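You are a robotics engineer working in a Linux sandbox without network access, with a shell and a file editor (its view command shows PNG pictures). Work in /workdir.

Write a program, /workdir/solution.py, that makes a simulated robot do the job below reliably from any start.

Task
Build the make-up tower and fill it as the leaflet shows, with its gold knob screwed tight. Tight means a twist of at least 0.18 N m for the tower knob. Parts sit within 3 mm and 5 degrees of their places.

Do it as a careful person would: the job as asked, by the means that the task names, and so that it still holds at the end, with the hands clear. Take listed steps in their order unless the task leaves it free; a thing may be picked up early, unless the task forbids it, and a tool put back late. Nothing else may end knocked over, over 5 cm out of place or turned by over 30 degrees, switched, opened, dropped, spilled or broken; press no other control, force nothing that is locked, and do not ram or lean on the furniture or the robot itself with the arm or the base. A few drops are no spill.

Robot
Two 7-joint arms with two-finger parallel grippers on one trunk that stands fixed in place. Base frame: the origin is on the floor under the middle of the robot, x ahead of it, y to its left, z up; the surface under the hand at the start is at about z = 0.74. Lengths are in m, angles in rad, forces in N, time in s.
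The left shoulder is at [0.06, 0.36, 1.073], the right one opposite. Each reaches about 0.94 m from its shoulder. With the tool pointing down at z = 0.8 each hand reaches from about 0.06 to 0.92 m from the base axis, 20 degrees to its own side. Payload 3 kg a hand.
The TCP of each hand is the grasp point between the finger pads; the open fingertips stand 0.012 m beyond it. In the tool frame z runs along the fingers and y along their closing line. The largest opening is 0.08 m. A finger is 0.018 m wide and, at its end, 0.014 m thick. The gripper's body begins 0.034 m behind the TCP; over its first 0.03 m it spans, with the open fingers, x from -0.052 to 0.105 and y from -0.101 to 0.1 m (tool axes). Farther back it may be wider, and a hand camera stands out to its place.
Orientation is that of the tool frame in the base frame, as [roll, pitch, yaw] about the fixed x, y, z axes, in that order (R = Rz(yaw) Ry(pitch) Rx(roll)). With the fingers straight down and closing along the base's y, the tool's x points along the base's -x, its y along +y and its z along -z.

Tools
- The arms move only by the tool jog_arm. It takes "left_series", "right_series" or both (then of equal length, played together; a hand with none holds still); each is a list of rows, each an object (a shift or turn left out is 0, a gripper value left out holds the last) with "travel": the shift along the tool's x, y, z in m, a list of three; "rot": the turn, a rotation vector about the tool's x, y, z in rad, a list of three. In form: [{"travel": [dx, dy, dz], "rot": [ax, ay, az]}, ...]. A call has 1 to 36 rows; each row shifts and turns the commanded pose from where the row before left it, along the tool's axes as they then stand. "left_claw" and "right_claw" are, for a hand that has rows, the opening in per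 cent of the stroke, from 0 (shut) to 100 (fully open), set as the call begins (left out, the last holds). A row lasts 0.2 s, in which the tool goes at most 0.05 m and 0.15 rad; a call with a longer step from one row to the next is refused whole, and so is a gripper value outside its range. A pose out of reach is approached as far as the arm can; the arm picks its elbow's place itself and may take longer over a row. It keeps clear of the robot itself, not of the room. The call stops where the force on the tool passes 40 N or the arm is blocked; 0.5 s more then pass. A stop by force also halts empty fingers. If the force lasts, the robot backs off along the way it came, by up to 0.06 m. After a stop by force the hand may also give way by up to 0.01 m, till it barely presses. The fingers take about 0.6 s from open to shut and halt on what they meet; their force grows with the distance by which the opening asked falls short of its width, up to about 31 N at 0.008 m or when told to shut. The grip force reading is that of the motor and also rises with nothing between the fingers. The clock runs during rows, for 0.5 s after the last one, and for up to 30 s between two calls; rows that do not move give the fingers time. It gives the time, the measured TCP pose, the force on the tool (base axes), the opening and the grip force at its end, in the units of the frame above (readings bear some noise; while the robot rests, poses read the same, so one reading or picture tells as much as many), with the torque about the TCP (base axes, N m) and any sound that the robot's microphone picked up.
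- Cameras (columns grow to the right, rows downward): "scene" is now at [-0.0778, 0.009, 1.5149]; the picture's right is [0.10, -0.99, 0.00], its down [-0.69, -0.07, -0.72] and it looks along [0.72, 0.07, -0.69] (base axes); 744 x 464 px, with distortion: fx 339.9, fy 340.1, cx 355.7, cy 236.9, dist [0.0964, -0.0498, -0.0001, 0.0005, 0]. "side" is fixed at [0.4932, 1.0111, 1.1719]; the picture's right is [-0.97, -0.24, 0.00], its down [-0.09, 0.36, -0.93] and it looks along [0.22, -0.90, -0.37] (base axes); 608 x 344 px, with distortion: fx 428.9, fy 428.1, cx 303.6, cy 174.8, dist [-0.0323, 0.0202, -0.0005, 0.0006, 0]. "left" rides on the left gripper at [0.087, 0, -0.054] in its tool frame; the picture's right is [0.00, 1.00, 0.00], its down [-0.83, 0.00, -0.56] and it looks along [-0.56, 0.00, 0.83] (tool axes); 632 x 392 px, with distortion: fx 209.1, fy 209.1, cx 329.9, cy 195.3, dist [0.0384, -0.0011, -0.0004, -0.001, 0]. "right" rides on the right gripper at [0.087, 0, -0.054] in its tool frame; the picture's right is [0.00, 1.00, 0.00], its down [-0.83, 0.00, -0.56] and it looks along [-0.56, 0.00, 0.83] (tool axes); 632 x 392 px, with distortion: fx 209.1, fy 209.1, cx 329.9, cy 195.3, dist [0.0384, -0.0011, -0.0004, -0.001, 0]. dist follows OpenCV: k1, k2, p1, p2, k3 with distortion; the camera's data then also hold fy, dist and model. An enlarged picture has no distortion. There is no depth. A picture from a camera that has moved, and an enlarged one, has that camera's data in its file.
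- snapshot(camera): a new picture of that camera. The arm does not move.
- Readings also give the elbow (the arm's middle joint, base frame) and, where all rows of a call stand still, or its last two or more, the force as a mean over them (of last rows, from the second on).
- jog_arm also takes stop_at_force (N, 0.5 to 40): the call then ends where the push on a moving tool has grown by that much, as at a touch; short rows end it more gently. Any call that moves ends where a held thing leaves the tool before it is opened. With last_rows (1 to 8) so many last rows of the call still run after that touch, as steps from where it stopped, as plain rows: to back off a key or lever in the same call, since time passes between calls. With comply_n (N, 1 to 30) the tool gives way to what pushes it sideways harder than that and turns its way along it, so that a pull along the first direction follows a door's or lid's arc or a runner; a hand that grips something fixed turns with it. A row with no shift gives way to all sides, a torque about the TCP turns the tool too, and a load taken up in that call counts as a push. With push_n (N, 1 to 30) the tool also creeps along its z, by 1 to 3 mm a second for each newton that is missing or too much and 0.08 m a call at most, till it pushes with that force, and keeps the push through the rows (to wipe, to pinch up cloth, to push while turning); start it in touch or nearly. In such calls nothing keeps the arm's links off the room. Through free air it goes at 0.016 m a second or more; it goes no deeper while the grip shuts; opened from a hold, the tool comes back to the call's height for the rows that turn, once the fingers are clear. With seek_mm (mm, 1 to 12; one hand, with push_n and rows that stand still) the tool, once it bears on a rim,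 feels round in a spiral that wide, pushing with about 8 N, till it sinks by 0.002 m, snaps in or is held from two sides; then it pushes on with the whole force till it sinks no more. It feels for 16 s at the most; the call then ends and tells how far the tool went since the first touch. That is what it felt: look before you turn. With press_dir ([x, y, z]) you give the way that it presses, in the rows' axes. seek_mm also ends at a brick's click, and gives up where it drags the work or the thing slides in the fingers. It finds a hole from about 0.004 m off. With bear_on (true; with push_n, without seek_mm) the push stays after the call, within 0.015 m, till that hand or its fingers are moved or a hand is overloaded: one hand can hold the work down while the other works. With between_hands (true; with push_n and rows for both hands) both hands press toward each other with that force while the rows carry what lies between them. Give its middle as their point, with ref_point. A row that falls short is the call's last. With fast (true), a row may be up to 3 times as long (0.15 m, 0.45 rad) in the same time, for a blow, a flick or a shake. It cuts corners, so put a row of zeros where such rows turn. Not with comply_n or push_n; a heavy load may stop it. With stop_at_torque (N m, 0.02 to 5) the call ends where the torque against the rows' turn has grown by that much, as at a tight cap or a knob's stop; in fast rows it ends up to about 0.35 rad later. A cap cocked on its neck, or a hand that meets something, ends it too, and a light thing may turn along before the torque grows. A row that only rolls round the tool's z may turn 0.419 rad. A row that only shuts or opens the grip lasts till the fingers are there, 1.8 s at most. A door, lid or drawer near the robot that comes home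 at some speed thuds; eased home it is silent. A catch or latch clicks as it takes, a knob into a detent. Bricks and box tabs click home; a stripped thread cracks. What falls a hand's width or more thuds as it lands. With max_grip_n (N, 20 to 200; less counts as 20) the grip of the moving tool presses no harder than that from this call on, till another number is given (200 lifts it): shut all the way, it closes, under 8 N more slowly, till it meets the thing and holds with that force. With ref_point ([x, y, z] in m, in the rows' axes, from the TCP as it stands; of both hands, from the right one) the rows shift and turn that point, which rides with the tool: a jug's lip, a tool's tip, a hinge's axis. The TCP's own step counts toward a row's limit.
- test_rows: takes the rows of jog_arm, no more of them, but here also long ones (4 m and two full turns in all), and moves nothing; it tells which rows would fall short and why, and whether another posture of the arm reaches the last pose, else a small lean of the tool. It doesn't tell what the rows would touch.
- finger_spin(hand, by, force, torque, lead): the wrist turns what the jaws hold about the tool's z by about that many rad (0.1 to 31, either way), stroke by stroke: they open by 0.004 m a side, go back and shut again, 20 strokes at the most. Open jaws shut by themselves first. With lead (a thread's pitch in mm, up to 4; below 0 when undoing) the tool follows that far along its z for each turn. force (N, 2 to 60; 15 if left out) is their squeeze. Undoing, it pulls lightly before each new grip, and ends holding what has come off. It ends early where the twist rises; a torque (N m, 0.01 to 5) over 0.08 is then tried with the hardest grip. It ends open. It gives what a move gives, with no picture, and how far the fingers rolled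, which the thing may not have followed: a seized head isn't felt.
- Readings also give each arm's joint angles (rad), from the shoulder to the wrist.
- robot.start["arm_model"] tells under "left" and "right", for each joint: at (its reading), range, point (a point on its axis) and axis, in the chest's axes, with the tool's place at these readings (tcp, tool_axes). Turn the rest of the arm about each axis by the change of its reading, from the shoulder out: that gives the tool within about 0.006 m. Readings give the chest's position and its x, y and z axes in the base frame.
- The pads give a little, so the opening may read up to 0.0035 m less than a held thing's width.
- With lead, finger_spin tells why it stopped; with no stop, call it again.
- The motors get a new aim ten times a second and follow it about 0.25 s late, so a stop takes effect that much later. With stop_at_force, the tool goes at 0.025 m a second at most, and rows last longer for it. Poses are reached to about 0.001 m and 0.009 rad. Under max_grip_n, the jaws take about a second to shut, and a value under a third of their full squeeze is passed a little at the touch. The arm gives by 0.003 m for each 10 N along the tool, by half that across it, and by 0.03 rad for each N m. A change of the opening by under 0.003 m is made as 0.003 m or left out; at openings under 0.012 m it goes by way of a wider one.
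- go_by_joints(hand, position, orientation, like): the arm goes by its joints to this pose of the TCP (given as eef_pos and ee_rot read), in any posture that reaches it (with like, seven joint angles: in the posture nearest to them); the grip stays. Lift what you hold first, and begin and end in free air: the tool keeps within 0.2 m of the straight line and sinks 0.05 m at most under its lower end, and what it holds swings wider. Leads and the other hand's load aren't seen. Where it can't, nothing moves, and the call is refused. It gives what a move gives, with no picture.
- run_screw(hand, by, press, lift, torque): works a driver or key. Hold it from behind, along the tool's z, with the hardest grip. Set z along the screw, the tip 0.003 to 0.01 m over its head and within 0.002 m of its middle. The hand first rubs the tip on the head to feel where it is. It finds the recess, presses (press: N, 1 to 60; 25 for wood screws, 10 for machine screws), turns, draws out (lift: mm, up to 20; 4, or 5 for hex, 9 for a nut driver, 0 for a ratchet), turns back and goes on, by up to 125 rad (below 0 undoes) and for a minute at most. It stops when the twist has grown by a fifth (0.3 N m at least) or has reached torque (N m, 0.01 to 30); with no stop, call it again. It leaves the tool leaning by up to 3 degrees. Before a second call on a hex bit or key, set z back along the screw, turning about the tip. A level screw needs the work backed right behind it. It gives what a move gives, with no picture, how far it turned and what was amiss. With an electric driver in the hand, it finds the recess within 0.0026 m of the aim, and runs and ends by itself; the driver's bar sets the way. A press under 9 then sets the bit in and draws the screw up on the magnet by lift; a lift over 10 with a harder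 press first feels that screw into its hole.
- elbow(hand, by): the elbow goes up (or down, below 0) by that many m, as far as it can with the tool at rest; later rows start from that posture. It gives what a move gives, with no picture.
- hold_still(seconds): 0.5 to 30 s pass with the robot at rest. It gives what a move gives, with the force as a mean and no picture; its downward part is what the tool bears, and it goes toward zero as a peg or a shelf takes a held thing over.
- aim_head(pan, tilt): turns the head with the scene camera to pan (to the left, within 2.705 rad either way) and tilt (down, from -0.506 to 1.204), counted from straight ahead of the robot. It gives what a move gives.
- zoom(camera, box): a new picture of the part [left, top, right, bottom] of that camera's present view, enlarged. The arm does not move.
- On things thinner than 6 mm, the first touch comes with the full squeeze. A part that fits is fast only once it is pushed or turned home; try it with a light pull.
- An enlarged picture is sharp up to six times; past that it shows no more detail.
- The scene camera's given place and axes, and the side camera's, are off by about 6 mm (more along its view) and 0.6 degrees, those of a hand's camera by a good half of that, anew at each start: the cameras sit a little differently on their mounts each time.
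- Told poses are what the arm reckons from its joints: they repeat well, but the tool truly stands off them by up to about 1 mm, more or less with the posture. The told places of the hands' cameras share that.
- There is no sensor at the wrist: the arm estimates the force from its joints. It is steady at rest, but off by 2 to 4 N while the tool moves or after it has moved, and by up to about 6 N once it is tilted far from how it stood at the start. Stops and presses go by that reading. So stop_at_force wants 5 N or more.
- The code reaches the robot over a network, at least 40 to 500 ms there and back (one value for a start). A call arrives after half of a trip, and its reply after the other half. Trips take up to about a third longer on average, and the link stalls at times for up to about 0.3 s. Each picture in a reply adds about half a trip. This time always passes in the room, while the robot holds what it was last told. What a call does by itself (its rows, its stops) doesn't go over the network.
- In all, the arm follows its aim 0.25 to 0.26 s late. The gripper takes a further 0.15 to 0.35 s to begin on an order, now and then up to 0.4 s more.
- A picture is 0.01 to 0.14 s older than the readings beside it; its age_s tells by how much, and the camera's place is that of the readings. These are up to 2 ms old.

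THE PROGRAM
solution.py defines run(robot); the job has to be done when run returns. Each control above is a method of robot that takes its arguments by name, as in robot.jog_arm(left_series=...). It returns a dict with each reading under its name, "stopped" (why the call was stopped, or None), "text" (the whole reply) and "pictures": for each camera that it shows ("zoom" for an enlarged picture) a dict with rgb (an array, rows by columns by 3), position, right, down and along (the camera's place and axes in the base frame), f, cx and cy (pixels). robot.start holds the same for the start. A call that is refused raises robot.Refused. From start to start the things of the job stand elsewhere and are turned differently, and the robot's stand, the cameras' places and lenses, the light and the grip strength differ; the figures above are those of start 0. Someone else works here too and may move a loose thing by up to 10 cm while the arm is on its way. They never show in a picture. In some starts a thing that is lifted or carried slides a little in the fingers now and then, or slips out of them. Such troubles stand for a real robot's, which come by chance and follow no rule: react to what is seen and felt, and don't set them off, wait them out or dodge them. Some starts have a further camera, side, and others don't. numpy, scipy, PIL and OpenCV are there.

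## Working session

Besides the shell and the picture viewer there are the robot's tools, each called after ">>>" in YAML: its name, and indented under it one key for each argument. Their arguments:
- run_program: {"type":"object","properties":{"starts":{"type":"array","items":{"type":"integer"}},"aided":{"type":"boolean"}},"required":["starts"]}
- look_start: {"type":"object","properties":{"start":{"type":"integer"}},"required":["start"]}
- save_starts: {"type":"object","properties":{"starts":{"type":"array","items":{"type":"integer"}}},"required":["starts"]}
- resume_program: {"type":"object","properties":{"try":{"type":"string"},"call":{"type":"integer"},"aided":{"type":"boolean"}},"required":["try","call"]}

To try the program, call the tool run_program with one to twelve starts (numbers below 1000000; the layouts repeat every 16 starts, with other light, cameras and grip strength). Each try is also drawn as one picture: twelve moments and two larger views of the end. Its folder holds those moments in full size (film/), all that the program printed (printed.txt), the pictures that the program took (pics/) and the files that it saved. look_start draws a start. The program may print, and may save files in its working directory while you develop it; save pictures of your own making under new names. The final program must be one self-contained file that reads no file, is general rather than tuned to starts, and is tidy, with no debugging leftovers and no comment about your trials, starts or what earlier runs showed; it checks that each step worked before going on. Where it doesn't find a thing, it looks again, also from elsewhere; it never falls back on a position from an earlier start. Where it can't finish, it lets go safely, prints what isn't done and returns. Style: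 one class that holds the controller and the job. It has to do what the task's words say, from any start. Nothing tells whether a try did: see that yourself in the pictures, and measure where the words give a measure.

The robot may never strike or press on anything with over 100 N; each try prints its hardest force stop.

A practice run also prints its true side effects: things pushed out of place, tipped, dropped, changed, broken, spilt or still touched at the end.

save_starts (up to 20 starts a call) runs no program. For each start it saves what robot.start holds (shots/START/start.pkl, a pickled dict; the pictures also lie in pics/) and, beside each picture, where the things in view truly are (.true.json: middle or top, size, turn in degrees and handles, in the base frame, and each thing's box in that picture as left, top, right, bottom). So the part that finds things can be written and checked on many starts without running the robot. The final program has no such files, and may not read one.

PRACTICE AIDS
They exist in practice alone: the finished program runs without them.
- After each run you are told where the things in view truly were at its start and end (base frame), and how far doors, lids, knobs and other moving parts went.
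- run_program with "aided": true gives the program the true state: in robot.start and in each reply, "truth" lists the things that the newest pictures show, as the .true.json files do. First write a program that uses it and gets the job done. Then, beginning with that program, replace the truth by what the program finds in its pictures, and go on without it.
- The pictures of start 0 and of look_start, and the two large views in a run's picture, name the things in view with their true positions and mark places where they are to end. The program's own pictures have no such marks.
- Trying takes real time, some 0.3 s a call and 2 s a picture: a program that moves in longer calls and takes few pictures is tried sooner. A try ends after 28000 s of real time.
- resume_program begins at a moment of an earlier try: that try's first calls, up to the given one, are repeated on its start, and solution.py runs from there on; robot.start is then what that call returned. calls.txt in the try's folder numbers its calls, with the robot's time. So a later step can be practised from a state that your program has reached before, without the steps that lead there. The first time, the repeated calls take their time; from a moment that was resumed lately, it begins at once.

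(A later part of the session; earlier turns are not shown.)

```bash
cd /workdir && ls && wc -l src/*.py && ls runs | tail -30
```

```text
bak
build.py
dev
mont.py
pics
runs
shots
solution.py
src
start0
   320 src/a_shapes.py
   552 src/b_vision.py
   464 src/c_room.py
   929 src/d_job.py
  2265 total
031_start11
031_start20
031_start22
031_start27
031_start4
031_start6
032_start71
032_start72
032_start73
032_start74
032_start75
032_start76
032_start77
032_start78
032_start79
032_start80
032_start81
032_start82
033_start71
033_start83
033_start84
033_start85
033_start86
033_start87
033_start88
033_start89
033_start90
033_start91
033_start92
033_start93
```

```bash
cd /workdir && cat src/d_job.py | head -520
```

```text
# ------------------------------------------------------------------ the job

ROWS_PER_CALL = 36
FULL_OPENING = 80.0
ARM_PLAY = np.array([0.4, 0.4, 0.5, 0.005, 0.005, 0.005])
PAD_BOX = (180, 220, 480, 380)
OVERVIEW_BOXES = [(0, 62, 350, 278), (282, 62, 632, 278)]

# Poses of the left hand as x, y, z and yaw; the right hand's are their mirror images.
PARKED = (440, 380, 1150, 0)
LOOKOUTS = [(580, 300, 1120, 0), (730, 200, 1080, -QUARTER), (720, 160, 1080, -3.0), (680, 450, 1080, 0)]
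# The sides from which a camera is shown a thing: yaw, tilt, greatest distance from the shoulder,
# height over the thing's foot, and how far the hand stands back if the thing is tall.
SIDES = [(0, 0.3, 700, 180, 130), (0, 0, 760, 150, 0), (-QUARTER, 0, 770, 150, 130), (-3.1, -0.35, 800, 160, 130)]

KNOB_PITCH = 1.25
KNOB_TORQUE = 0.3
MOST_SETBACKS_IN_A_ROW = 10
MOST_TAKES_IN_A_ROW = 25


def station_of(hand, station):
    x, y, z, yaw = station
    return pose_of((x, hand.side * y, z), tool_axes(hand.side * yaw))


class Setback(Exception):
    """A step did not work out; the job goes on from a new look at the table."""


class TowerBuilder:
    """Holds the robot, what is known of the table, and the steps of the job."""

    def __init__(self, robot):
        self.robot = robot
        self.hands = [Record(name=name, side=side, part=None, hold=None, grip=None, offset=np.zeros(3), calibrated=False)
                      for name, side in (('left', 1), ('right', -1))]
        self.note(robot.start)
        for hand in self.hands:
            hand.aim = hand.tool
            hand.lens = lens = robot.start['pictures'][hand.name]
            axes = Rotation.from_matrix(np.array([lens['right'], lens['down'], lens['along']]).T).as_matrix()
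            hand.mount = hand.told_mount = inverse(hand.tool) @ pose_of(1000 * np.array(lens['position']), axes)
            hand.easy_joints = list(robot.start[hand.name + '_joint angles'])
            hand.shoulder = 1000 * np.add(robot.start['chest position'], robot.start['arm_model'][hand.name]['point'][0])
        self.loose, self.tower = [], []
        self.table, self.free_cells, self.foreign = None, None, np.zeros((0, 6))
        self.tried_takes, self.suspect, self.hindrance = [], None, None
        self.lost_at, self.searched = {}, {kind: [] for kind in HOLDS}
        self.margins, self.tiers_are_square, self.tower_has_moved = USUAL_MARGINS, False, False

    # -------------------------------------------------------------- moving

    def note(self, reply):
        self.reply, self.at_rest = reply, False
        for hand in self.hands:
            axes = Rotation.from_euler('xyz', reply[hand.name + '_ee_rot']).as_matrix()
            hand.tool = pose_of(1000 * np.array(reply[hand.name + '_eef_pos']) - hand.offset, axes)
            hand.gap, hand.elbow = 1000 * reply[hand.name + '_finger_gap'], 1000 * np.array(reply[hand.name + '_elbow'])

    def jog(self, hand, poses, opening=None, **options):
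        """Takes the tool through the poses, a row for each. Tells whether nothing stopped it."""
        if opening is not None:
            options[hand.name + '_claw'] = 100 * opening / FULL_OPENING
        for first in range(0, len(poses), ROWS_PER_CALL):
            batch = poses[first:first + ROWS_PER_CALL]
            steps = [inverse(before) @ after for before, after in zip([hand.aim, *batch], batch)]
            rows = [{'travel': (step[:3, 3] / 1000).tolist(), 'rot': vector_of(step[:3, :3]).tolist()} for step in steps]
            self.note(self.robot.jog_arm(**{hand.name + '_series': rows}, **options))
            DEV.jog(self, hand, batch[-1], len(rows), options)  #DEV
            self.hindrance = self.reply['stopped'] or ('out of reach' if 'out of reach' in self.reply['text'] else None)
            hand.aim = hand.tool if self.hindrance else batch[-1]
            self.check_hold()
            if self.hindrance:
                return False
        return True

    def check_hold(self):
        told_lost = 'left the tool' in (self.reply['stopped'] or '')
        for hand in self.hands:
            if hand.part and (told_lost or hand.gap < max(hand.hold.width - 4.5, 1.5)):
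                part, hand.part = hand.part, None
                self.lost_at[part.kind], self.searched[part.kind] = hand.tool[:3, 3], []
                raise Setback(f'the {part.kind} has slipped out of the fingers')

    def move(self, hand, waypoints, row_shift=ROW_SHIFT, **options):
        """Goes straight from waypoint to waypoint, slowing down at each."""
        poses = [hand.aim]
        for waypoint in waypoints:
            poses += paced(hand, [poses[-1], waypoint], row_shift)
        return self.jog(hand, poses[1:], **options)

    def set_opening(self, hand, opening, **options):
        self.jog(hand, [hand.aim], opening, **options)

    def rest(self):
        """Lets the arms come to rest, and allows for where they stand off their aims by more than their play."""
        if not self.at_rest:
            self.note(self.robot.hold_still(seconds=0.5))
            self.at_rest = True
            self.check_hold()
            for hand in self.hands:
                error = inverse(hand.aim) @ hand.tool
                error = np.r_[error[:3, 3], vector_of(error[:3, :3])]
                hand.aim = twisted(hand.aim, error - np.clip(error, -ARM_PLAY, ARM_PLAY))

    def travel(self, hand, goal, opening=None):
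        """Goes to the goal or as near above it as is safe. A shoulder that has swung round, where its
        joints would run into their stops, is first turned back."""
        joints = self.reply[hand.name + '_joint angles']
        if max(abs(joints[0]), abs(joints[2])) > 1.7:
            self.cross(hand, station_of(hand, LOOKOUTS[0]))
            self.note(self.robot.go_by_joints(hand=hand.name, position=list(self.reply[hand.name + '_eef_pos']),
                                              orientation=list(self.reply[hand.name + '_ee_rot']), like=hand.easy_joints))
            DEV.say('NOTE unwound', hand.name, np.array(joints), np.array(self.reply[hand.name + '_joint angles']), self.reply['stopped'])  #DEV
            hand.aim = hand.tool
            self.check_hold()
        self.cross(hand, goal, opening)

    def cross(self, hand, goal, opening=None):
        """Goes up and across, over all that is in the way. If it is stopped, it goes back the way it came."""
        points = [hand_points(gap, 12) for gap in {hand.gap, opening or hand.gap}]
        if hand.part:
            points += [apply(hand.grip, hand.part.model.hull), apply(hand.grip, hand.part.model.skin[:, :3])]
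        still_out = [kind for kind in HOLDS if sum(part.kind == kind for part in self.tower) < COUNTS[kind]]
        floor = TABLE_Z + 12 + max((MODELS[kind].height for kind in still_out), default=0)
        way = way_over(hand, goal, np.vstack(points), self.walls(), floor)
        pace = CARRYING_SHIFT if hand.part else ROW_SHIFT
        rising = paced(hand, [hand.aim, way[0]], min(pace, 30)) if distance(hand.aim, way[0]) > 1 else []
        if not self.jog(hand, rising + paced(hand, way, pace), opening):
            hindrance, passed = self.hindrance, np.argmin([rows_needed(hand, hand.aim, pose) for pose in way])
            if passed:
                self.jog(hand, paced(hand, [hand.aim, *way[passed - 1::-1]], pace))
            self.raise_elbow(hand)
            raise Setback(f'the {hand.name} hand was stopped on its way: {hindrance}')
        if distance(hand.tool, way[-1]) > 15 or angle_between(hand.tool, way[-1]) > 0.1:
            raise Setback(f'the {hand.name} hand fell short')
        self.raise_elbow(hand)

    def raise_elbow(self, hand):
        """Brings back up an elbow that has drifted sideways, where it could meet a wall."""
        x, y, _ = wrist_of(hand, hand.tool)[0] - hand.shoulder
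        if abs((hand.elbow - hand.shoulder)[:2] @ [-y, x]) > 60 * np.hypot(x, y):
            DEV.elbow(self, hand, 'before')  #DEV
            self.note(self.robot.elbow(hand=hand.name, by=0.2))
            DEV.elbow(self, hand, 'after')  #DEV

    def lower(self, hand, goal):
        """Goes over the goal and then down to it, feeling for anything in the way."""
        above = shifted(goal, UP * max(0, hand.aim[2, 3] - goal[2, 3]))
        if not self.move(hand, [above, goal], 12, stop_at_force=9):
            raise Setback(f'the {hand.name} hand was stopped on its way down: {self.hindrance}')

    def go_to_station(self, hand, station):
        goal = station_of(hand, station)
        if distance(hand.tool, goal) > 20:
            self.travel(hand, goal, None if hand.part else FULL_OPENING)

    def make_way_for(self, hand):
        for other in self.hands:
            if other is not hand:
                self.go_to_station(other, PARKED)

    # -------------------------------------------------------------- looking

    def zoom(self, hand, box):
        picture = self.robot.zoom(camera=hand.name, box=[float(side) for side in box])['pictures']['zoom']
        return make_view(picture, hand)

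    def look(self, hand, points):
        """An enlarged picture of these points."""
        self.rest()
        seen = apply(inverse(hand.tool @ hand.mount), points)
        rays = np.clip(seen[:, :2] / np.maximum(seen[:, 2:], 5), -1.6, 1.6)
        lens = hand.lens
        pixels = rays * (1 + lens['dist'][0] * (rays ** 2).sum(1, keepdims=True)) * lens['f'] + [lens['cx'], lens['cy']]
        size = np.array(lens['rgb'].shape[1::-1])
        low, high = np.clip([pixels.min(0) - 8, pixels.max(0) + 8], 0, size)
        half = np.maximum(high - low, size / 6) / 2
        middle = np.clip((low + high) / 2, half, size - half)
        return self.zoom(hand, [*(middle - half), *(middle + half)])

    def look_at(self, hand, thing):
        return self.look(hand, apply(thing.pose, thing.model.hull))

    def overview(self, lookout):
        """Views of the table from the empty hands; they take turns at the lookouts that lie close together."""
        views = []
        for hand in [hand for hand in self.hands if not hand.part]:
            for other in sorted(self.hands, key=lambda other: other.side * other.tool[1, 3]):
                self.go_to_station(other, lookout if other is hand or lookout is LOOKOUTS[0] and not other.part else PARKED)
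            self.rest()
            views += [self.zoom(hand, box) for box in OVERVIEW_BOXES]
        return views

    def things(self, but=None):
        return [thing for thing in self.tower + self.loose if thing is not but]

    def in_sight(self, but=None):
        """All things that can hide others, with those in the hands."""
        held = [make_thing(hand.part.kind, hand.tool @ hand.grip) for hand in self.hands if hand.part not in (None, but)]
        return self.things(but) + held

    def walls(self, but=None):
        return np.vstack([uprights(self.things(but)), self.foreign])

    def part(self, kind):
        """The tower's part of this kind."""
        return next(part for part in self.tower if part.kind == kind)

    def move_thing(self, thing, pose):
        """Gives a thing a new pose, along with all that it carries in the tower."""
        motion, moved = pose @ inverse(thing.pose), [thing]
        for part in self.tower:
            if part.parent in moved:
                moved.append(part)
        for part in moved:
            part.pose = motion @ part.pose

    def refit(self, thing, views, freedom, reaches=(6, 3, 2, 1.2, 0.7, 0.5), turns=(0,)):
        """Fits a thing anew, beginning at each of these turns about its axis."""
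        freedom = np.array(freedom) * [1, 1, 1, 1, 1, shows_turn(thing)]
        starts = [thing.pose @ pose_of(rotation=about_z(turn)) for turn in turns]
        fit = best_supported(fit_edges(thing.model, start, views, self.in_sight(thing), freedom, reaches)
                             for start in starts)
        DEV.fit(self, 'refit', thing, views, fit)  #DEV
        if fit.support < 0.3 or fit.count < 15:
            raise Setback(f'the {thing.kind} is not where it was')
        self.move_thing(thing, fit.pose)

    def follow_tower(self, guide, goal, view, freedom, reaches=(6, 3, 2, 1.2, 0.7, 0.5)):
        """Fits the tower anew by its guide, unless the held part hides that. Gives where the goal then is."""
        place = inverse(guide.pose) @ goal
        if len(edge_samples(view, guide.model, guide.pose, self.in_sight(guide))[0]) > 60:
            self.refit(guide, [view], freedom, reaches)
        return guide.pose @ place

    def check_surroundings(self, hand, spot):
        """Makes sure that nothing has been moved near the spot."""
        view = self.look(hand, spot + lattice((-170, 0, 170), (-170, 0, 170), [0]))
        for thing in self.loose:
            if thing.kind != 'rack' and np.linalg.norm((thing.pose[:3, 3] - spot)[:2]) < 240:
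                others = self.in_sight(thing)
                DEV.around(thing, colour_match(thing, [view], others))  #DEV
                if (colour_match(thing, [view], others) < -0.4
                        and fit_edges(thing.model, thing.pose, [view], others, STANDING_STILL, (2, 1.2)).support < 0.55):
                    raise Setback(f'a {thing.kind} has been moved')

    def circle_round(self, hand, points, tall=False):
        """Views of these points from several sides."""
        self.make_way_for(hand)
        x, y, _ = points.mean(0) - hand.shoulder
        bearing, foot, views = np.arctan2(y, x), max(points[:, 2].min(), TABLE_Z), []
        for yaw, tilt, farthest, height, back in SIDES:
            spot = [x, y] - polar(back * tall, bearing + hand.side * yaw)
            spot = hand.shoulder[:2] + spot * min(1, farthest / np.linalg.norm(spot))
            self.travel(hand, pose_of((*spot, foot + height), tool_axes(bearing + hand.side * yaw, tilt)))
            views.append(self.look(hand, points))
        return views

    def distances_from_shoulders(self, spots):
        return np.array([np.linalg.norm((spots - hand.shoulder)[:, :2], axis=1) for hand in self.hands])

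    def hand_near(self, spot):
        return min(self.hands, key=lambda hand: np.linalg.norm(spot - hand.shoulder))

    # -------------------------------------------------------------- finding the parts

    def calibrate(self):
        """Finds how the hands' cameras sit on their mounts, from their own pads and from the base."""
        views = self.overview(LOOKOUTS[0])
        for hand in self.hands:
            if not hand.calibrated:
                hand.pads = [self.zoom(hand, PAD_BOX)]
                rough_mount(hand, hand.pads)
                hand.table_colour = table_colour([view for view in views if view.hand is hand])
        shape = MODELS['base']
        places = likely_places(shape, stances_of(shape), views, self.masks(views), 1)
        if not places:
            raise Setback('the base is not to be seen')
        pose = fit_any_turn(shape, places[0], views, []).pose
        for hand in self.hands:
            if not hand.calibrated:
                views, rough = self.circle_round(hand, apply(pose, shape.hull)), hand.mount
                fit = best_supported(fit_mount(hand, rough, hand.pads, views, shape, start)
                                     for start in turned_starts(shape, pose))
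                fit = fit_mount(hand, fit.mount, hand.pads, views, shape, fit.pose)
                DEV.say('calibrated', hand.name, fit.support, fit.pose[:3, 3], (inverse(hand.told_mount) @ hand.mount)[:3, 3])  #DEV
                if fit.support < 0.6:
                    raise Setback(f'the {hand.name} camera does not see the base where it was')
                known = any(other.calibrated for other in self.hands) and distance(pose, fit.pose) < 3
                pose = pose_of((*(pose if known else fit.pose)[:2, 3], TABLE_Z), fit.pose[:3, :3])
                hand.calibrated, hand.offset = True, (fit.pose - pose)[:3, 3]
                hand.aim = shifted(hand.aim, -hand.offset)
                self.note(self.reply)

    def look_round(self):
        """Finds the tower and the standing parts anew, from as many lookouts as it takes. Gives the views."""
        views = []
        for lookout in LOOKOUTS:
            views += self.overview(lookout)
            remembered, self.loose = self.loose, []
            if self.tower:
                self.find_tower(views)
            self.find_standing(views, remembered)
            DEV.survey(self, views)  #DEV
            if not any(self.missing(kind) for kind in HOLDS):
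                break
        return views

    def glance_round(self):
        """Looks for what has been moved while one hand is full. What the other cannot see counts as still there."""
        known, views = self.loose, self.look_round()
        for thing in known:
            if (self.missing(thing.kind) and self.has_room(thing.model, thing.pose)
                    and colour_match(thing, views, self.in_sight()) > -0.3):
                self.loose.append(thing)

    def survey(self):
        """Finds all the parts and maps the table. What may be the suspect, the part that
        has last slipped or not been taken, gets a close look."""
        suspect, self.suspect = self.suspect, None
        trusted = [thing for thing in self.loose if thing is not suspect]
        self.loose = [thing for thing in self.loose if thing is not suspect or not has_fallen(thing)]
        views = self.look_round()
        if self.table is None:
            self.map_out(views)
        doubtful = [thing for thing in self.loose if suspect and thing.kind == suspect.kind
                    and all(distance(thing.pose, other.pose) > 7 for other in trusted if other.kind == thing.kind)]
        self.loose = [thing for thing in self.loose if thing not in doubtful]
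        for thing in doubtful:
            self.examine(thing)
        for kind in HOLDS:
            if self.missing(kind):
                self.find_fallen(kind, views)
        self.map_out(views)

    def map_out(self, views):
        self.table, foreign = map_table(views, self.things())
        self.free_cells = self.table & ~foreign
        self.foreign = foreign_uprights(foreign | beyond_table_ends(self.table))
        DEV.map(self, self.table, foreign)  #DEV

    def missing(self, kind):
        """How many parts of a kind are not accounted for."""
        return COUNTS[kind] - sum(thing.kind == kind for thing in self.in_sight())

    def find_tower(self, views):
        """Follows the tower if it has been moved."""
        base = self.tower[0]
        shape = assembly([(part.model, inverse(base.pose) @ part.pose) for part in self.tower], QUARTER)
        known, fit = (fit_edges(shape, base.pose, views, [], ON_TABLE, reaches) for reaches in ((1.2,), (3, 2, 1.2, 0.7)))
        if fit.support < 0.5:
            masks = [explained(view, []) for view in views]
            places = likely_places(shape, [pose_of(UP * TABLE_Z, base.pose[:3, :3])], views, masks, 1)
            fit = best_supported(fit_any_turn(shape, pose, views, []) for pose in [base.pose, *places])
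        DEV.lines.append(f'tower {known.support:.2f} {fit.support:.2f} {distance(fit.pose, base.pose):.1f}')  #DEV
        elsewhere = distance(fit.pose, base.pose) > 4 or angle_between(fit.pose, base.pose) > 0.05
        if elsewhere and fit.support > known.support + 0.1:
            self.move_thing(base, on_table(fit.pose))
            self.tower_has_moved = True

    def find_standing(self, views, remembered):
        """Finds the parts that stand on the table or in the rack, or still lie where they have fallen."""
        for kind in COUNTS:
            shape = self.rack_as_left(remembered) if kind == 'rack' else MODELS[kind]
            known = [thing for thing in remembered if thing.kind == kind]
            self.loose += [thing for thing in known
                           if has_fallen(thing) and colour_match(thing, views, self.in_sight()) > 0.3]
            if kind == 'divider':
                self.adopt_racked(views)
            if self.missing(kind):
                places = likely_places(shape, stances_of(shape), views, self.masks(views), self.missing(kind) + 3)
                self.adopt(kind, shape, places + [settled(thing.pose) for thing in known if not has_fallen(thing)], views)

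    def find_fallen(self, kind, views):
        """Examines the spots, on the table or on other things, where the views show a kind's paints:
        first those near where such a part was lost, last those that have been examined in vain."""
        shape, walls = MODELS[kind], uprights(self.things())
        cells = MAP_CELLS[self.table.ravel() & (self.distances_from_shoulders(MAP_CELLS).min(0) < 920)]
        tops = np.full(len(cells), TABLE_Z)
        for wall in walls:
            tops = np.maximum(tops, wall[5] * (sideways_gaps(cells, wall[None])[:, 0] < 25))
        points = np.vstack([cells[tops + shape.height / 2 + 12 > TABLE_Z + z] + UP * z for z in np.arange(3, 250, 7.0)])
        odds = 1 / (1 + np.sum((points - self.lost_at.get(kind, points))[:, :2] ** 2, axis=1) / 250 ** 2)
        for spot in self.searched[kind]:
            odds[np.linalg.norm(points - spot, axis=1) < 35] *= 0.4
        for spot in likely_spots(shape, points, odds, views, self.masks(views), self.missing(kind) + 3):
            if self.missing(kind) and not self.examine(make_thing(kind, pose_of(spot - shape.centre))):
                self.searched[kind].append(spot)

    def examine(self, thing):
        """Looks closely, from several sides, for a part that may lie in any way near its pose.
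        Tells whether it is there, and then counts it as loose."""
        shape, spot, foreign = thing.model, centre_of(thing), self.foreign
        reach = np.hypot(shape.radius, shape.height / 2) + 20
        self.foreign = np.vstack([foreign, [*spot[:2], *spot[:2], reach, spot[2] + shape.height]])
        views = self.circle_round(self.hand_near(spot), spot + lattice(*[(-reach, reach)] * 3) * [1, 1, 0.5])
        self.foreign = foreign
        self.adopt_racked(views, spot)
        if not self.missing(thing.kind):
            return True
        fit = fit_any_attitude(shape, thing.pose, views, self.in_sight())
        DEV.fallen(self, thing, views, fit)  #DEV
        there = is_convincing(fit) and fit.colour > 0.2
        if there:
            thing.pose = settled(fit.pose)
            self.loose.append(thing)
        return there

    def examine_anew(self, thing):
        """Finds how a part has come to lie after the fingers have left it."""
        self.loose.remove(thing)
        if not self.examine(thing):
            raise Setback(f'the {thing.kind} is not where it was put')

    @staticmethod
    def rack_as_left(things):
        """The model of the rack with the dividers that it held among these things."""
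        racks, dividers = ([thing.pose for thing in things if thing.kind == kind] for kind in ('rack', 'divider'))
        return loaded_rack([place for place in RACK_PLACES
                            if not racks or any(distance(racks[0] @ pose_of(place), pose) < 10 for pose in dividers)])

    def masks(self, views, more=()):
        """The pixels that tell nothing about a further part."""
        return [explained(view, [*self.in_sight(), *more]) for view in views]

    def adopt(self, kind, shape, poses, views):
        """Takes those of the poses at which the views bear a missing part out, the best first."""
        fits = [fit_any_turn(shape, pose, views, self.in_sight()) for pose in poses if self.has_room(shape, pose)]
        while fits and self.missing(kind):
            masks = self.masks(views)
            for fit in fits:
                fit.colour = colour_score(shape, fit.pose, views, masks)
            DEV.adopt(kind, fits, list(filter(is_convincing, fits)), self.missing(kind) == 1)  #DEV
            fits = sorted(filter(is_convincing, fits), key=lambda fit: fit.colour + fit.support)
            if fits:
                self.loose.append(make_thing(kind, fits.pop().pose))
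            fits = [fit for fit in fits if self.has_room(shape, fit.pose)]

    def slots(self):
        """An upright divider for each of the rack's slots."""
        return [make_thing('divider', rack.pose @ pose_of(place))
                for rack in self.loose if rack.kind == 'rack' for place in RACK_PLACES]

    def adopt_racked(self, views, spot=None):
        """Finds anew the dividers that stand in the rack's slots, or in those near a spot."""
        slots, shape, found = self.slots(), MODELS['divider'], []
        rest = [thing for thing in self.in_sight() if not any(stands_in(thing, slot.pose) for slot in slots)]
        for slot in slots:
            if spot is None or np.linalg.norm(centre_of(slot) - spot) < 80:
                self.loose = [thing for thing in self.loose if not stands_in(thing, slot.pose)]
                others = rest + [other for other in slots if other is not slot]
                masks = [explained(view, others) for view in views]
                fits = [fit_edges(shape, slot.pose @ stance, views, others, IN_SLOT, (2, 1.2, 0.7), slot.pose)
                        for stance in SLOT_STANCES]
                for fit in fits:
                    fit.colour = colour_score(shape, fit.pose, views, masks)
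                DEV.lines.append('|'.join(f'{100 * fit.colour:.0f}/{100 * fit.support:.0f}' for fit in fits))  #DEV
                fits = [fit for fit in fits if fit.colour > -0.1 and fit.support > 0.68]
                found += sorted(fits, key=lambda fit: fit.support)[-1:]
        found.sort(key=lambda fit: -fit.support - fit.colour)
        self.loose += [make_thing('divider', fit.pose) for fit in found[:self.missing('divider')]]

    def has_room(self, shape, pose):
        core = apply(pose, shape.centre + 0.6 * (shape.hull - shape.centre))
        return clearance(np.vstack([core, apply(pose, shape.centre)]), uprights(self.things())) > 0

    # -------------------------------------------------------------- choosing grips and places

    def plan(self, thing, goals, fetching=False, ignored=()):
        """The hand, the grip and the poses in which a thing is best taken and put at one of the goals."""
        walls = np.vstack([uprights([other for other in self.things(thing) if other not in ignored]), self.foreign])
        options = fallen_options(thing, goals) if has_fallen(thing) else standing_options(thing, goals, fetching)
        if fetching or has_fallen(thing):
            options += dragging_options(thing, self.hand_near(centre_of(thing)).shoulder)
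        if has_fallen(thing):
            # The fingertips may come right down onto what it lies on.
            walls[walls[:, 5] < centre_of(thing)[2] + 2, 5] -= 4.5
        best = Record(cost=np.inf)
        for option, hand in product(sorted(options, key=lambda option: option.cost), self.hands):
            if option.cost >= best.cost or not option.puts:
                continue
            points = option.hold.points
            takes = [self.trouble(hand, pose @ option.grip, points, walls) for pose in option.takes]
            if option.cost + min(takes) >= best.cost:
                continue
            puts = [self.trouble(hand, pose @ option.grip, points, walls)
                    + righting_trouble(hand, thing.model, pose, points, walls) for pose in option.puts]
            cost = option.cost + min(takes) + min(puts)
            if cost < best.cost:
                best = Record(cost=cost, thing=thing, hand=hand, hold=option.hold, grip=option.grip,
                              take=option.takes[np.argmin(takes)], put=option.puts[np.argmin(puts)])
        return best

    def trouble(self, hand, tool, points, walls):
        """What a pose costs a hand; more for each time that one like it has been tried in vain."""
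        tries = sum(other is hand and distance(tool, tried) < 20 and angle_between(tool, tried) < 0.3
                    for other, tried in self.tried_takes)
        return awkwardness(hand, tool, points, walls, self.margins) + 3 * tries

    def table_room(self):
        """For each cell of the map, how far it is from the table's edge and from foreign things."""
        cells = np.pad(self.free_cells, 1).astype(np.uint8)
        return cv2.distanceTransform(cells, cv2.DIST_L2, 5)[1:-1, 1:-1].ravel() * MAP_STEP

    def free_spots(self, thing, keep_clear=()):
        """Poses on the table, the nearest first, where a thing can stand well apart from all else."""
        margin = 120 if has_fallen(thing) and thing.model.radius < 40 else 70
        spots = MAP_CELLS[self.table_room() > thing.model.radius + margin - 25]
        gaps = sideways_gaps(spots, np.vstack([self.walls(thing), *keep_clear])).min(1) - thing.model.radius
        spots, gaps = spots[gaps > 25], gaps[gaps > 25]
        farness = self.distances_from_shoulders(spots).min(0)
        shortfall = np.maximum(0, margin - gaps) + np.maximum(0, farness - 740)
        costs = np.linalg.norm(spots - thing.pose[:3, 3], axis=1) + 5 * shortfall
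        return [pose_of(spots[i]) for i in best_apart(spots, -costs, 40, 4)]

    def choose_work_place(self, base):
```

```bash
cd /workdir && sed -n 520,930p src/d_job.py
```

```text
    def choose_work_place(self, base):
        """Where both hands reach all of the tower and the least has to be put aside. Gives that too."""
        spots = MAP_CELLS[self.table_room() > base.model.radius + 10]
        others = self.things(base)
        gaps = np.array([sideways_gaps(spots, uprights([thing])).min(1) for thing in others]) - base.model.radius
        farness = self.distances_from_shoulders(spots).max(0)
        trouble = np.array([{'rack': 1000, 'large tier': 3}.get(thing.kind, 1) for thing in others])
        costs = np.maximum(0, farness - 715) / 22 + trouble @ (gaps < 22) + 0.004 * np.maximum(0, 60 - gaps).sum(0)
        best = costs.argmin()
        return pose_of(spots[best]), [thing for thing, gap in zip(others, gaps[:, best]) if gap < 22]

    # -------------------------------------------------------------- taking and placing

    def side_views(self, hand, thing, tool):
        """A view from beside this tool pose, if from there the thing shows only its edge."""
        if not shows_edge_only(thing, hand.hold):
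            return []
        sides = [tool @ pose_of((0, aside, 0)) for aside in (-70, 70)]
        self.travel(hand, max(sides, key=lambda side: spare_reach(hand, side)), hand.hold.opening)
        return [self.look_at(hand, thing)]

    def close_on(self, plan):
        """Brings the fingers round a thing as planned, allowing for where it is seen to be, and shuts them."""
        hand, thing, grip = plan.hand, plan.thing, plan.grip
        DEV.plan(self, plan)  #DEV
        if len(self.tried_takes) >= MOST_TAKES_IN_A_ROW:
            raise Setback('all these takes have brought no further part into the tower')
        thing.pose, hand.hold, opening, self.suspect = plan.take, plan.hold, plan.hold.opening, thing
        self.tried_takes.append((hand, thing.pose @ grip))
        self.make_way_for(hand)
        views = self.side_views(hand, thing, thing.pose @ grip)
        self.travel(hand, thing.pose @ grip, opening)
        self.check_surroundings(hand, thing.pose[:3, 3])
        self.refit(thing, [*views, self.look_at(hand, thing)], STANDING)
        self.lower(hand, shifted(thing.pose @ grip, UP * 2 * has_fallen(thing)))
        self.refit(thing, [*views, self.look_at(hand, thing)], STANDING_STILL, (3, 2, 1.2, 0.7, 0.5))
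        if has_fallen(thing):
            self.move(hand, [shifted(thing.pose @ grip, -UP * 1.5)], 2, stop_at_force=8)
        elif distance(hand.tool, thing.pose @ grip) > 1:
            self.move(hand, [thing.pose @ grip], 5)
        self.set_opening(hand, 0, max_grip_n=plan.hold.squeeze)

    def drag(self, plan):
        """Drags a part along the table, pinched between the fingers or pressed down by them."""
        hand, thing = plan.hand, plan.thing
        self.close_on(plan)
        if plan.hold is RAKE:
            self.move(hand, [shifted(hand.aim, -UP * 2 * RAKE_HOVER)], 2, stop_at_force=8)
        self.move(hand, [shifted(hand.aim, UP * (-1.5 if plan.hold is RAKE else 2))])
        dragged = inverse(hand.tool) @ thing.pose
        self.move(hand, [shifted(hand.aim, (plan.put - plan.take)[:3, 3])], CARRYING_SHIFT, stop_at_force=12)
        thing.pose = hand.tool @ dragged
        self.set_opening(hand, plan.hold.opening)
        self.travel(hand, hand.aim)
        self.set_opening(hand, FULL_OPENING)
        self.examine_anew(thing)

    def pick(self, plan):
        """Takes a thing as planned and notes how it sits in the fingers."""
        hand, thing = plan.hand, plan.thing
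        self.close_on(plan)
        if not -3.8 < hand.gap - plan.hold.width < 1.5:
            raise Setback(f'the fingers did not close on the {thing.kind}')
        self.loose.remove(thing)
        hand.part, hand.grip, hand.taken_at = thing, centred(plan.hold, inverse(hand.tool) @ thing.pose), hand.tool

    def follow_grip(self, hand, view):
        """Allows for any slide of the held part in the fingers, and tells whether the view bears its pose out.
        They flatten a pot a little. A divider that is held by its faces shows only its edge, which tells too little."""
        part, others = hand.part, self.things()
        part.pose = hand.tool @ hand.grip
        pose = hand.tool @ np.diag([1, 0.96 if part.kind == 'pot' else 1, 1, 1]) @ hand.grip
        frame = pose_of(hand.tool[:3, 3], about_z(heading(hand.tool)))
        freedom = np.array(HELD) * [1, 1, 1, 1, 1, part.model.period > 0]
        fit = fit_edges(part.model, pose, [view], others, freedom, (1.2, 0.7, 0.5), frame)
        DEV.fit(self, 'grip', Record(**{**vars(part), 'pose': pose}), [view], fit, frame)  #DEV
        if shows_edge_only(part, hand.hold) or fit.count < 15 or fit.support > 0.85:
            return True
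        starts = [(0, (10, 5, 2, 1.2, 0.7, 0.5, 0.5)), *[(slide, (1.2, 0.7, 0.5)) for slide in np.arange(-4.5, 14, 1.5)]]
        slid = best_supported(fit_edges(part.model, shifted(pose, -UP * slide), [view], others, freedom, reaches, frame)
                              for slide, reaches in starts)
        DEV.fit(self, 'slid', Record(**{**vars(part), 'pose': pose}), [view], slid, frame)  #DEV
        if slid.support > max(0.4, fit.support + 0.12):
            hand.grip = inverse(hand.tool) @ slid.pose @ inverse(pose) @ part.pose
            DEV.say('  SLID', part.kind)  #DEV
        return slid.support > 0.4

    def bring(self, hand, goal, hover, guide=None):
        """Brings the held part to hover over its place, which moves with the guide. Gives the place."""
        self.travel(hand, goal @ inverse(hand.grip))
        self.check_surroundings(hand, goal[:3, 3])
        if guide:
            goal = self.follow_tower(guide, goal, self.look_at(hand, guide), STANDING_HIGH)
        self.follow_grip(hand, self.look(hand, apply(hand.tool @ hand.grip, hand.part.model.hull)))
        self.lower(hand, shifted(goal, UP * hover) @ inverse(hand.grip))
        return self.aim(hand, goal, hover, guide)

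    def aim(self, hand, goal, hover, guide):
        """Looks at the held part and its place together and lines them up. Gives the place."""
        points = apply(hand.tool @ hand.grip, hand.part.model.hull)
        if guide:
            edges = apply(guide.pose, guide.model.edges[:, :3])
            near = np.linalg.norm((edges - goal[:3, 3])[:, :2], axis=1) < hand.part.model.radius + 45
            points = np.vstack([points, edges[near]])
        view = self.look(hand, points)
        if not self.follow_grip(hand, view) and guide:
            raise Setback(f'the {hand.part.kind} does not sit in the fingers as it should')
        if guide:
            goal = self.follow_tower(guide, goal, view, STANDING_STILL, (2, 1.2, 0.7, 0.5))
        self.move(hand, [shifted(goal, UP * hover) @ inverse(hand.grip)], 5)
        return goal

    def press(self, hand, goal, beyond=5.0, force=10):
        """Lowers the held part till it bears. Gives how far it then stands above its place."""
        self.move(hand, [shifted(goal, -UP * beyond) @ inverse(hand.grip)], 2, stop_at_force=force)
        proud = (hand.tool @ hand.grip)[2, 3] - goal[2, 3]
        DEV.press(self, hand, goal)  #DEV
        if hand.tool[2, 3] > hand.aim[2, 3] + 1:
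            self.move(hand, [shifted(hand.aim, UP * (hand.tool - hand.aim)[2, 3])])
        return proud

    def release(self, hand):
        """Lets go of the held part, which counts as loose until it is seen in its place."""
        part = hand.part
        part.pose = hand.tool @ hand.grip
        hand.part = None
        self.set_opening(hand, hand.hold.opening)
        self.loose.append(part)
        return part

    def put_on_table(self, hand, goal):
        self.bring(hand, goal, 14 if shows_edge_only(hand.part, hand.hold) else 5)
        self.press(hand, goal, 15)
        part = self.release(hand)
        self.travel(hand, hand.aim)
        if has_fallen(part) or hand.hold in FALLEN_HOLDS[part.kind]:
            self.examine_anew(part)
        else:
            part.pose = on_table(part.pose)
            self.refit(part, [self.look_at(hand, part)], STANDING)

    def put_in_tower(self, hand, goal, step):
        """Pushes the held part home, lets go of it and checks how it sits."""
        guide = self.part(step.parent)
        if step.kind != 'knob' or distance(hand.part.pose, goal) > step.proud:
            goal = self.push_home(hand, self.bring(hand, goal, step.hover, guide), step, guide)
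        if step.kind == 'knob':
            self.screw_tight(hand)
        part = self.release(hand)
        self.travel(hand, hand.aim)
        part.pose = goal
        self.refit(part, [self.look_at(hand, part), *self.side_views(hand, part, hand.aim)], SEATED, (2, 1.2, 0.7, 0.5))
        if not sits_at(part, goal):
            raise Setback(f'the {step.kind} does not sit in its place')
        if 'tier' not in step.kind:
            part.pose = goal
        self.join(part, guide)

    def push_home(self, hand, goal, step, guide):
        """Tries a few times to push the held part into its place. One that keeps stopping
        part of the way in is home as well, but has slid in the fingers."""
        for tries_left in (2, 1, 0):
            if self.press(hand, goal, step.beyond) < (step.proud if tries_left else max(step.proud, step.depth - 3)):
                return goal
            self.move(hand, [shifted(goal, UP * step.hover) @ inverse(hand.grip)], 10)
            goal = self.aim(hand, goal, step.hover, guide)
        raise Setback(f'the {step.kind} does not go into its place')

    def join(self, part, parent):
        """Counts a loose part as a part of the tower."""
        self.loose.remove(part)
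        self.tower.append(part)
        part.parent, self.tried_takes, self.suspect, self.margins = parent, [], None, USUAL_MARGINS

    def screw_tight(self, hand):
        """Screws the held knob down until it takes the torque."""
        for _ in range(5):
            self.note(self.robot.finger_spin(hand=hand.name, by=25, force=25, torque=KNOB_TORQUE, lead=KNOB_PITCH))
            hand.aim = hand.tool
            DEV.say('spin', hand.tool[:3, 3], hand.gap, self.reply['text'][self.reply['text'].find('fingers rolled'):].replace(chr(10),' | '))  #DEV
            if self.reply['stopped']:
                break
        if 'torque' not in (self.reply['stopped'] or ''):
            self.release(hand)
            raise Setback('the knob does not come tight')

    def measure_tower(self):
        """Fits the base and the tiers anew, from several sides. Gives the views."""
        points = np.vstack([apply(part.pose, part.model.hull) for part in self.tower])
        views = self.circle_round(self.hand_near(points.mean(0)), points, tall=True)
        for part in self.tower:
            if part.kind in ('base', 'large tier', 'small tier'):
                self.refit(part, views, TWISTED, (2, 2, 1.2, 0.7, 0.5), np.linspace(-0.14, 0.14, 9))
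        DEV.say('NOTE twists', np.degrees(self.twists()), 'base', self.part('base').pose[:3, 3], np.degrees(heading(self.part('base').pose)))  #DEV
        self.tower_has_moved = False
        return views

    def twists(self):
        """How far each tier is turned against the base."""
        return np.array([wrap(heading(part.pose) - heading(self.tower[0].pose), QUARTER)
                         for part in self.tower if 'tier' in part.kind])

    def square_tiers(self):
        """Tightening the knob turns the tiers within the play of their pegs; this turns them back by the top post."""
        tier = self.part('small tier')
        for _ in range(3):
            self.measure_tower()
            if np.abs(self.twists()).max() < 0.035:
                break
            plan = self.plan(tier, [tier.pose])
            if plan.cost == np.inf:
                break
            hand = plan.hand
            self.make_way_for(hand)
            self.travel(hand, plan.take @ plan.grip, plan.hold.opening)
            self.lower(hand, plan.take @ plan.grip)
            self.set_opening(hand, 0, max_grip_n=plan.hold.squeeze)
            turn_back = plan.take @ pose_of(rotation=about_z(-self.twists().mean())) @ inverse(plan.take)
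            self.jog(hand, between(hand, hand.aim, turn_back @ hand.aim, [0.25, 0.5, 0.75, 1]))
            self.set_opening(hand, plan.hold.opening)
            self.move_thing(self.part('large tier'), turn_back @ self.part('large tier').pose)
        self.tiers_are_square = True

    # -------------------------------------------------------------- the leaflet's steps

    def put_aside(self, thing, keep_clear=()):
        """Stands a thing on a free spot within easy reach. Tells whether there was a way to."""
        plan = self.plan(thing, self.free_spots(thing, keep_clear), fetching=True)
        if plan.cost < np.inf:
            self.carry_to_table(plan)
        return plan.cost < np.inf

    def carry_to_table(self, plan):
        if plan.hold in (PINCH, RAKE):
            self.drag(plan)
        else:
            self.pick(plan)
            self.put_on_table(plan.hand, plan.put)
        self.suspect = None

    def put_down(self, hand):
        """Sets the held part down on a free spot, from where it is taken anew."""
        part, grip, walls = hand.part, inverse(hand.grip), self.walls()
        part.pose = hand.tool @ hand.grip
        ways = [Record(goal=goal, cost=cost + awkwardness(hand, goal @ grip, hand.hold.points, walls))
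                for cost, goals in settings_down(part, hand.hold, grip, self.free_spots(part)) for goal in goals]
        if any(way.cost < np.inf for way in ways):
            self.make_way_for(hand)
            self.put_on_table(hand, min(ways, key=lambda way: way.cost).goal)
            self.suspect = None
        else:
            self.put_back(hand)

    def put_back(self, hand):
        """Lowers the held part where it was taken, till it bears on something, and lets go of it."""
        self.make_way_for(hand)
        self.travel(hand, hand.taken_at)
        self.lower(hand, shifted(hand.taken_at, UP * 20))
        self.press(hand, hand.taken_at @ hand.grip)
        self.suspect = self.release(hand)
        self.travel(hand, hand.aim)

    def clear_lanes(self, thing, goals, keep_clear, fetching=False):
        """Puts aside a part that keeps the hands from taking a thing to one of the goals. Tells whether it could."""
        movable = [other for other in self.loose if other is not thing and other.kind not in ('rack', 'divider')]
        movable.sort(key=lambda other: min(distance(other.pose, pose) for pose in [thing.pose, *goals]))
        for count in range(1, 5):
            plan = self.plan(thing, goals, fetching, movable[:count])
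            if plan.cost < np.inf:
                tools = [pose @ plan.grip for pose in (plan.take, plan.put)]
                points = np.vstack([arm_points(plan.hand, tool, plan.hold.points) for tool in tools])
                lanes = [[*tool[:2, 3], *wrist_of(plan.hand, tool)[0][:2], 110, TABLE_Z] for tool in tools]
                return any(self.put_aside(other, [*keep_clear, *lanes]) for other in movable[:count]
                           if clearance(points, uprights([other])) < self.margins.room)
        return False

    def clear_way(self, thing, goals):
        """Puts aside something that keeps a thing from the goals, or that thing itself. Tells whether it could."""
        keep_clear = [[*pose[:2, 3], *pose[:2, 3], 130, TABLE_Z] for pose in (thing.pose, *goals)]
        return (self.clear_lanes(thing, goals, keep_clear) or self.put_aside(thing, keep_clear)
                or self.clear_lanes(thing, self.free_spots(thing), keep_clear, fetching=True))

    def prepare(self, things, goals, fetching=False):
        """A plan that takes one of the things to one of the goals. First moves what makes that
        impossible; where nothing can be moved, the hands make do with tight margins."""
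        for _ in range(6):
            plan = min((self.plan(thing, goals, fetching) for thing in things), key=lambda plan: plan.cost)
            if plan.cost < np.inf:
                return plan
            if not any(self.clear_way(thing, goals) for thing in things):
                if self.margins is TIGHT_MARGINS:
                    break
                self.margins = TIGHT_MARGINS
        raise Setback(f'there is no way to take the {things[0].kind} to its place')

    def set_base(self):
        """Clears a work place and stands the base there."""
        base = self.loose_of('base')[0]
        place, in_the_way = self.choose_work_place(base)
        DEV.say('work place', place[:3, 3], [thing.kind for thing in in_the_way])  #DEV
        for thing in in_the_way:
            spots = self.free_spots(thing, [uprights([make_thing('base', place)])])
            self.carry_to_table(self.prepare([thing], spots, fetching=True))
        self.carry_to_table(self.prepare([base], [place]))
        self.join(base, None)

    def loose_of(self, kind):
        things = [thing for thing in self.loose if thing.kind == kind]
        if not things:
            raise Setback(f'no {kind} is to be seen')
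        return things

    def open_places(self, step):
        places = [self.part(step.parent).pose @ place for place in step.places]
        return [place for place in places
                if not any(part.kind == step.kind and distance(part.pose, place) < 20 for part in self.tower)]

    def add(self, step):
        """Brings one more part of a step into the tower, or first stands up one that has fallen."""
        things, places = self.loose_of(step.kind), self.open_places(step)
        seated = [thing for thing, place in product(things, places) if step.kind != 'knob' and sits_at(thing, place)]
        standing = [thing for thing in things if not has_fallen(thing)]
        if seated:
            self.join(seated[0], self.part(step.parent))
        elif not standing:
            self.carry_to_table(self.prepare(things[:1], self.free_spots(things[0])))
        elif not any(self.put_aside(thing) for thing in things if has_fallen(thing)):
            on_tower = [thing for thing in standing
                        if distance(thing.pose, self.tower[0].pose) < 200 and thing.pose[2, 3] > TABLE_Z + 10]
            plan = self.prepare(on_tower or standing, places)
            self.pick(plan)
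            self.put_in_tower(plan.hand, plan.put, step)

    def inspect(self):
        """Checks that the finished tower shows all its parts, and takes those that it does not for loose again."""
        views = self.measure_tower()
        DEV.say('NOTE inspect', ' '.join(f'{part.kind[:3]}{100 * colour_match(part, views, self.things(part)):.0f}' for part in self.tower))  #DEV
        for part in self.tower:
            if COUNTS[part.kind] > 1 and colour_match(part, views, self.things(part)) < -0.42:
                self.tower.remove(part)
                self.loose.append(part)
                raise Setback(f'a {part.kind} has left its place')

    def work(self):
        if not all(hand.calibrated for hand in self.hands):
            self.calibrate()
        for hand in self.hands:
            if hand.part:
                self.glance_round()
                self.put_down(hand)
        self.survey()
        if not self.tower:
            self.set_base()
        elif self.tower_has_moved:
            self.measure_tower()
        for step in STEPS:
            while self.open_places(step):
                self.add(step)
            if step.kind == 'knob' and not self.tiers_are_square:
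                self.square_tiers()
        self.inspect()

    def draw_back(self):
        """Opens the empty hands and lifts them clear of what they were about."""
        for hand in self.hands:
            if hand.hold and not hand.part:
                self.set_opening(hand, max(hand.hold.opening, min(hand.gap + 6, FULL_OPENING)))
                self.move(hand, [shifted(hand.aim, UP * np.clip(1040 - hand.aim[2, 3], 0, 100))], 25)
                hand.hold = None
        self.rest()

    def attempt(self, action):
        """Tells whether an action went through; prints what kept it from that."""
        try:
            action()
        except (Setback, self.robot.Refused) as setback:
            print(f'Setback: {setback}.')
            DEV.setback(self, setback)  #DEV
            return False
        return True

    def leave(self):
        """Sets down whatever is still held and parks the hands."""
        for hand, set_down in product(self.hands, (self.put_down, self.put_back)):
            if hand.part:
                self.attempt(lambda: set_down(hand))
        self.attempt(self.draw_back)
        for hand in self.hands:
            self.attempt(lambda: self.go_to_station(hand, PARKED))

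    def report(self):
        lacking = {kind: COUNTS[kind] - sum(part.kind == kind for part in self.tower) for kind in HOLDS}
        faults = [f'{count} x {kind} not in place' for kind, count in lacking.items() if count]
        if not faults and np.abs(self.twists()).max() > np.radians(5):
            faults.append('the tiers are turned against the base')
        print('Not done: ' + ', '.join(faults) + '.' if faults else 'The tower is built and filled, and its knob is tight.')

    def build(self):
        setbacks, most_parts = 0, 0
        while setbacks < MOST_SETBACKS_IN_A_ROW and not self.attempt(self.work):
            self.attempt(self.draw_back)
            setbacks = 1 if len(self.tower) > most_parts else setbacks + 1
            most_parts = max(most_parts, len(self.tower))
        self.leave()
        self.report()


def run(robot):
    DEV.begin(robot)  #DEV
    TowerBuilder(robot).build()
```

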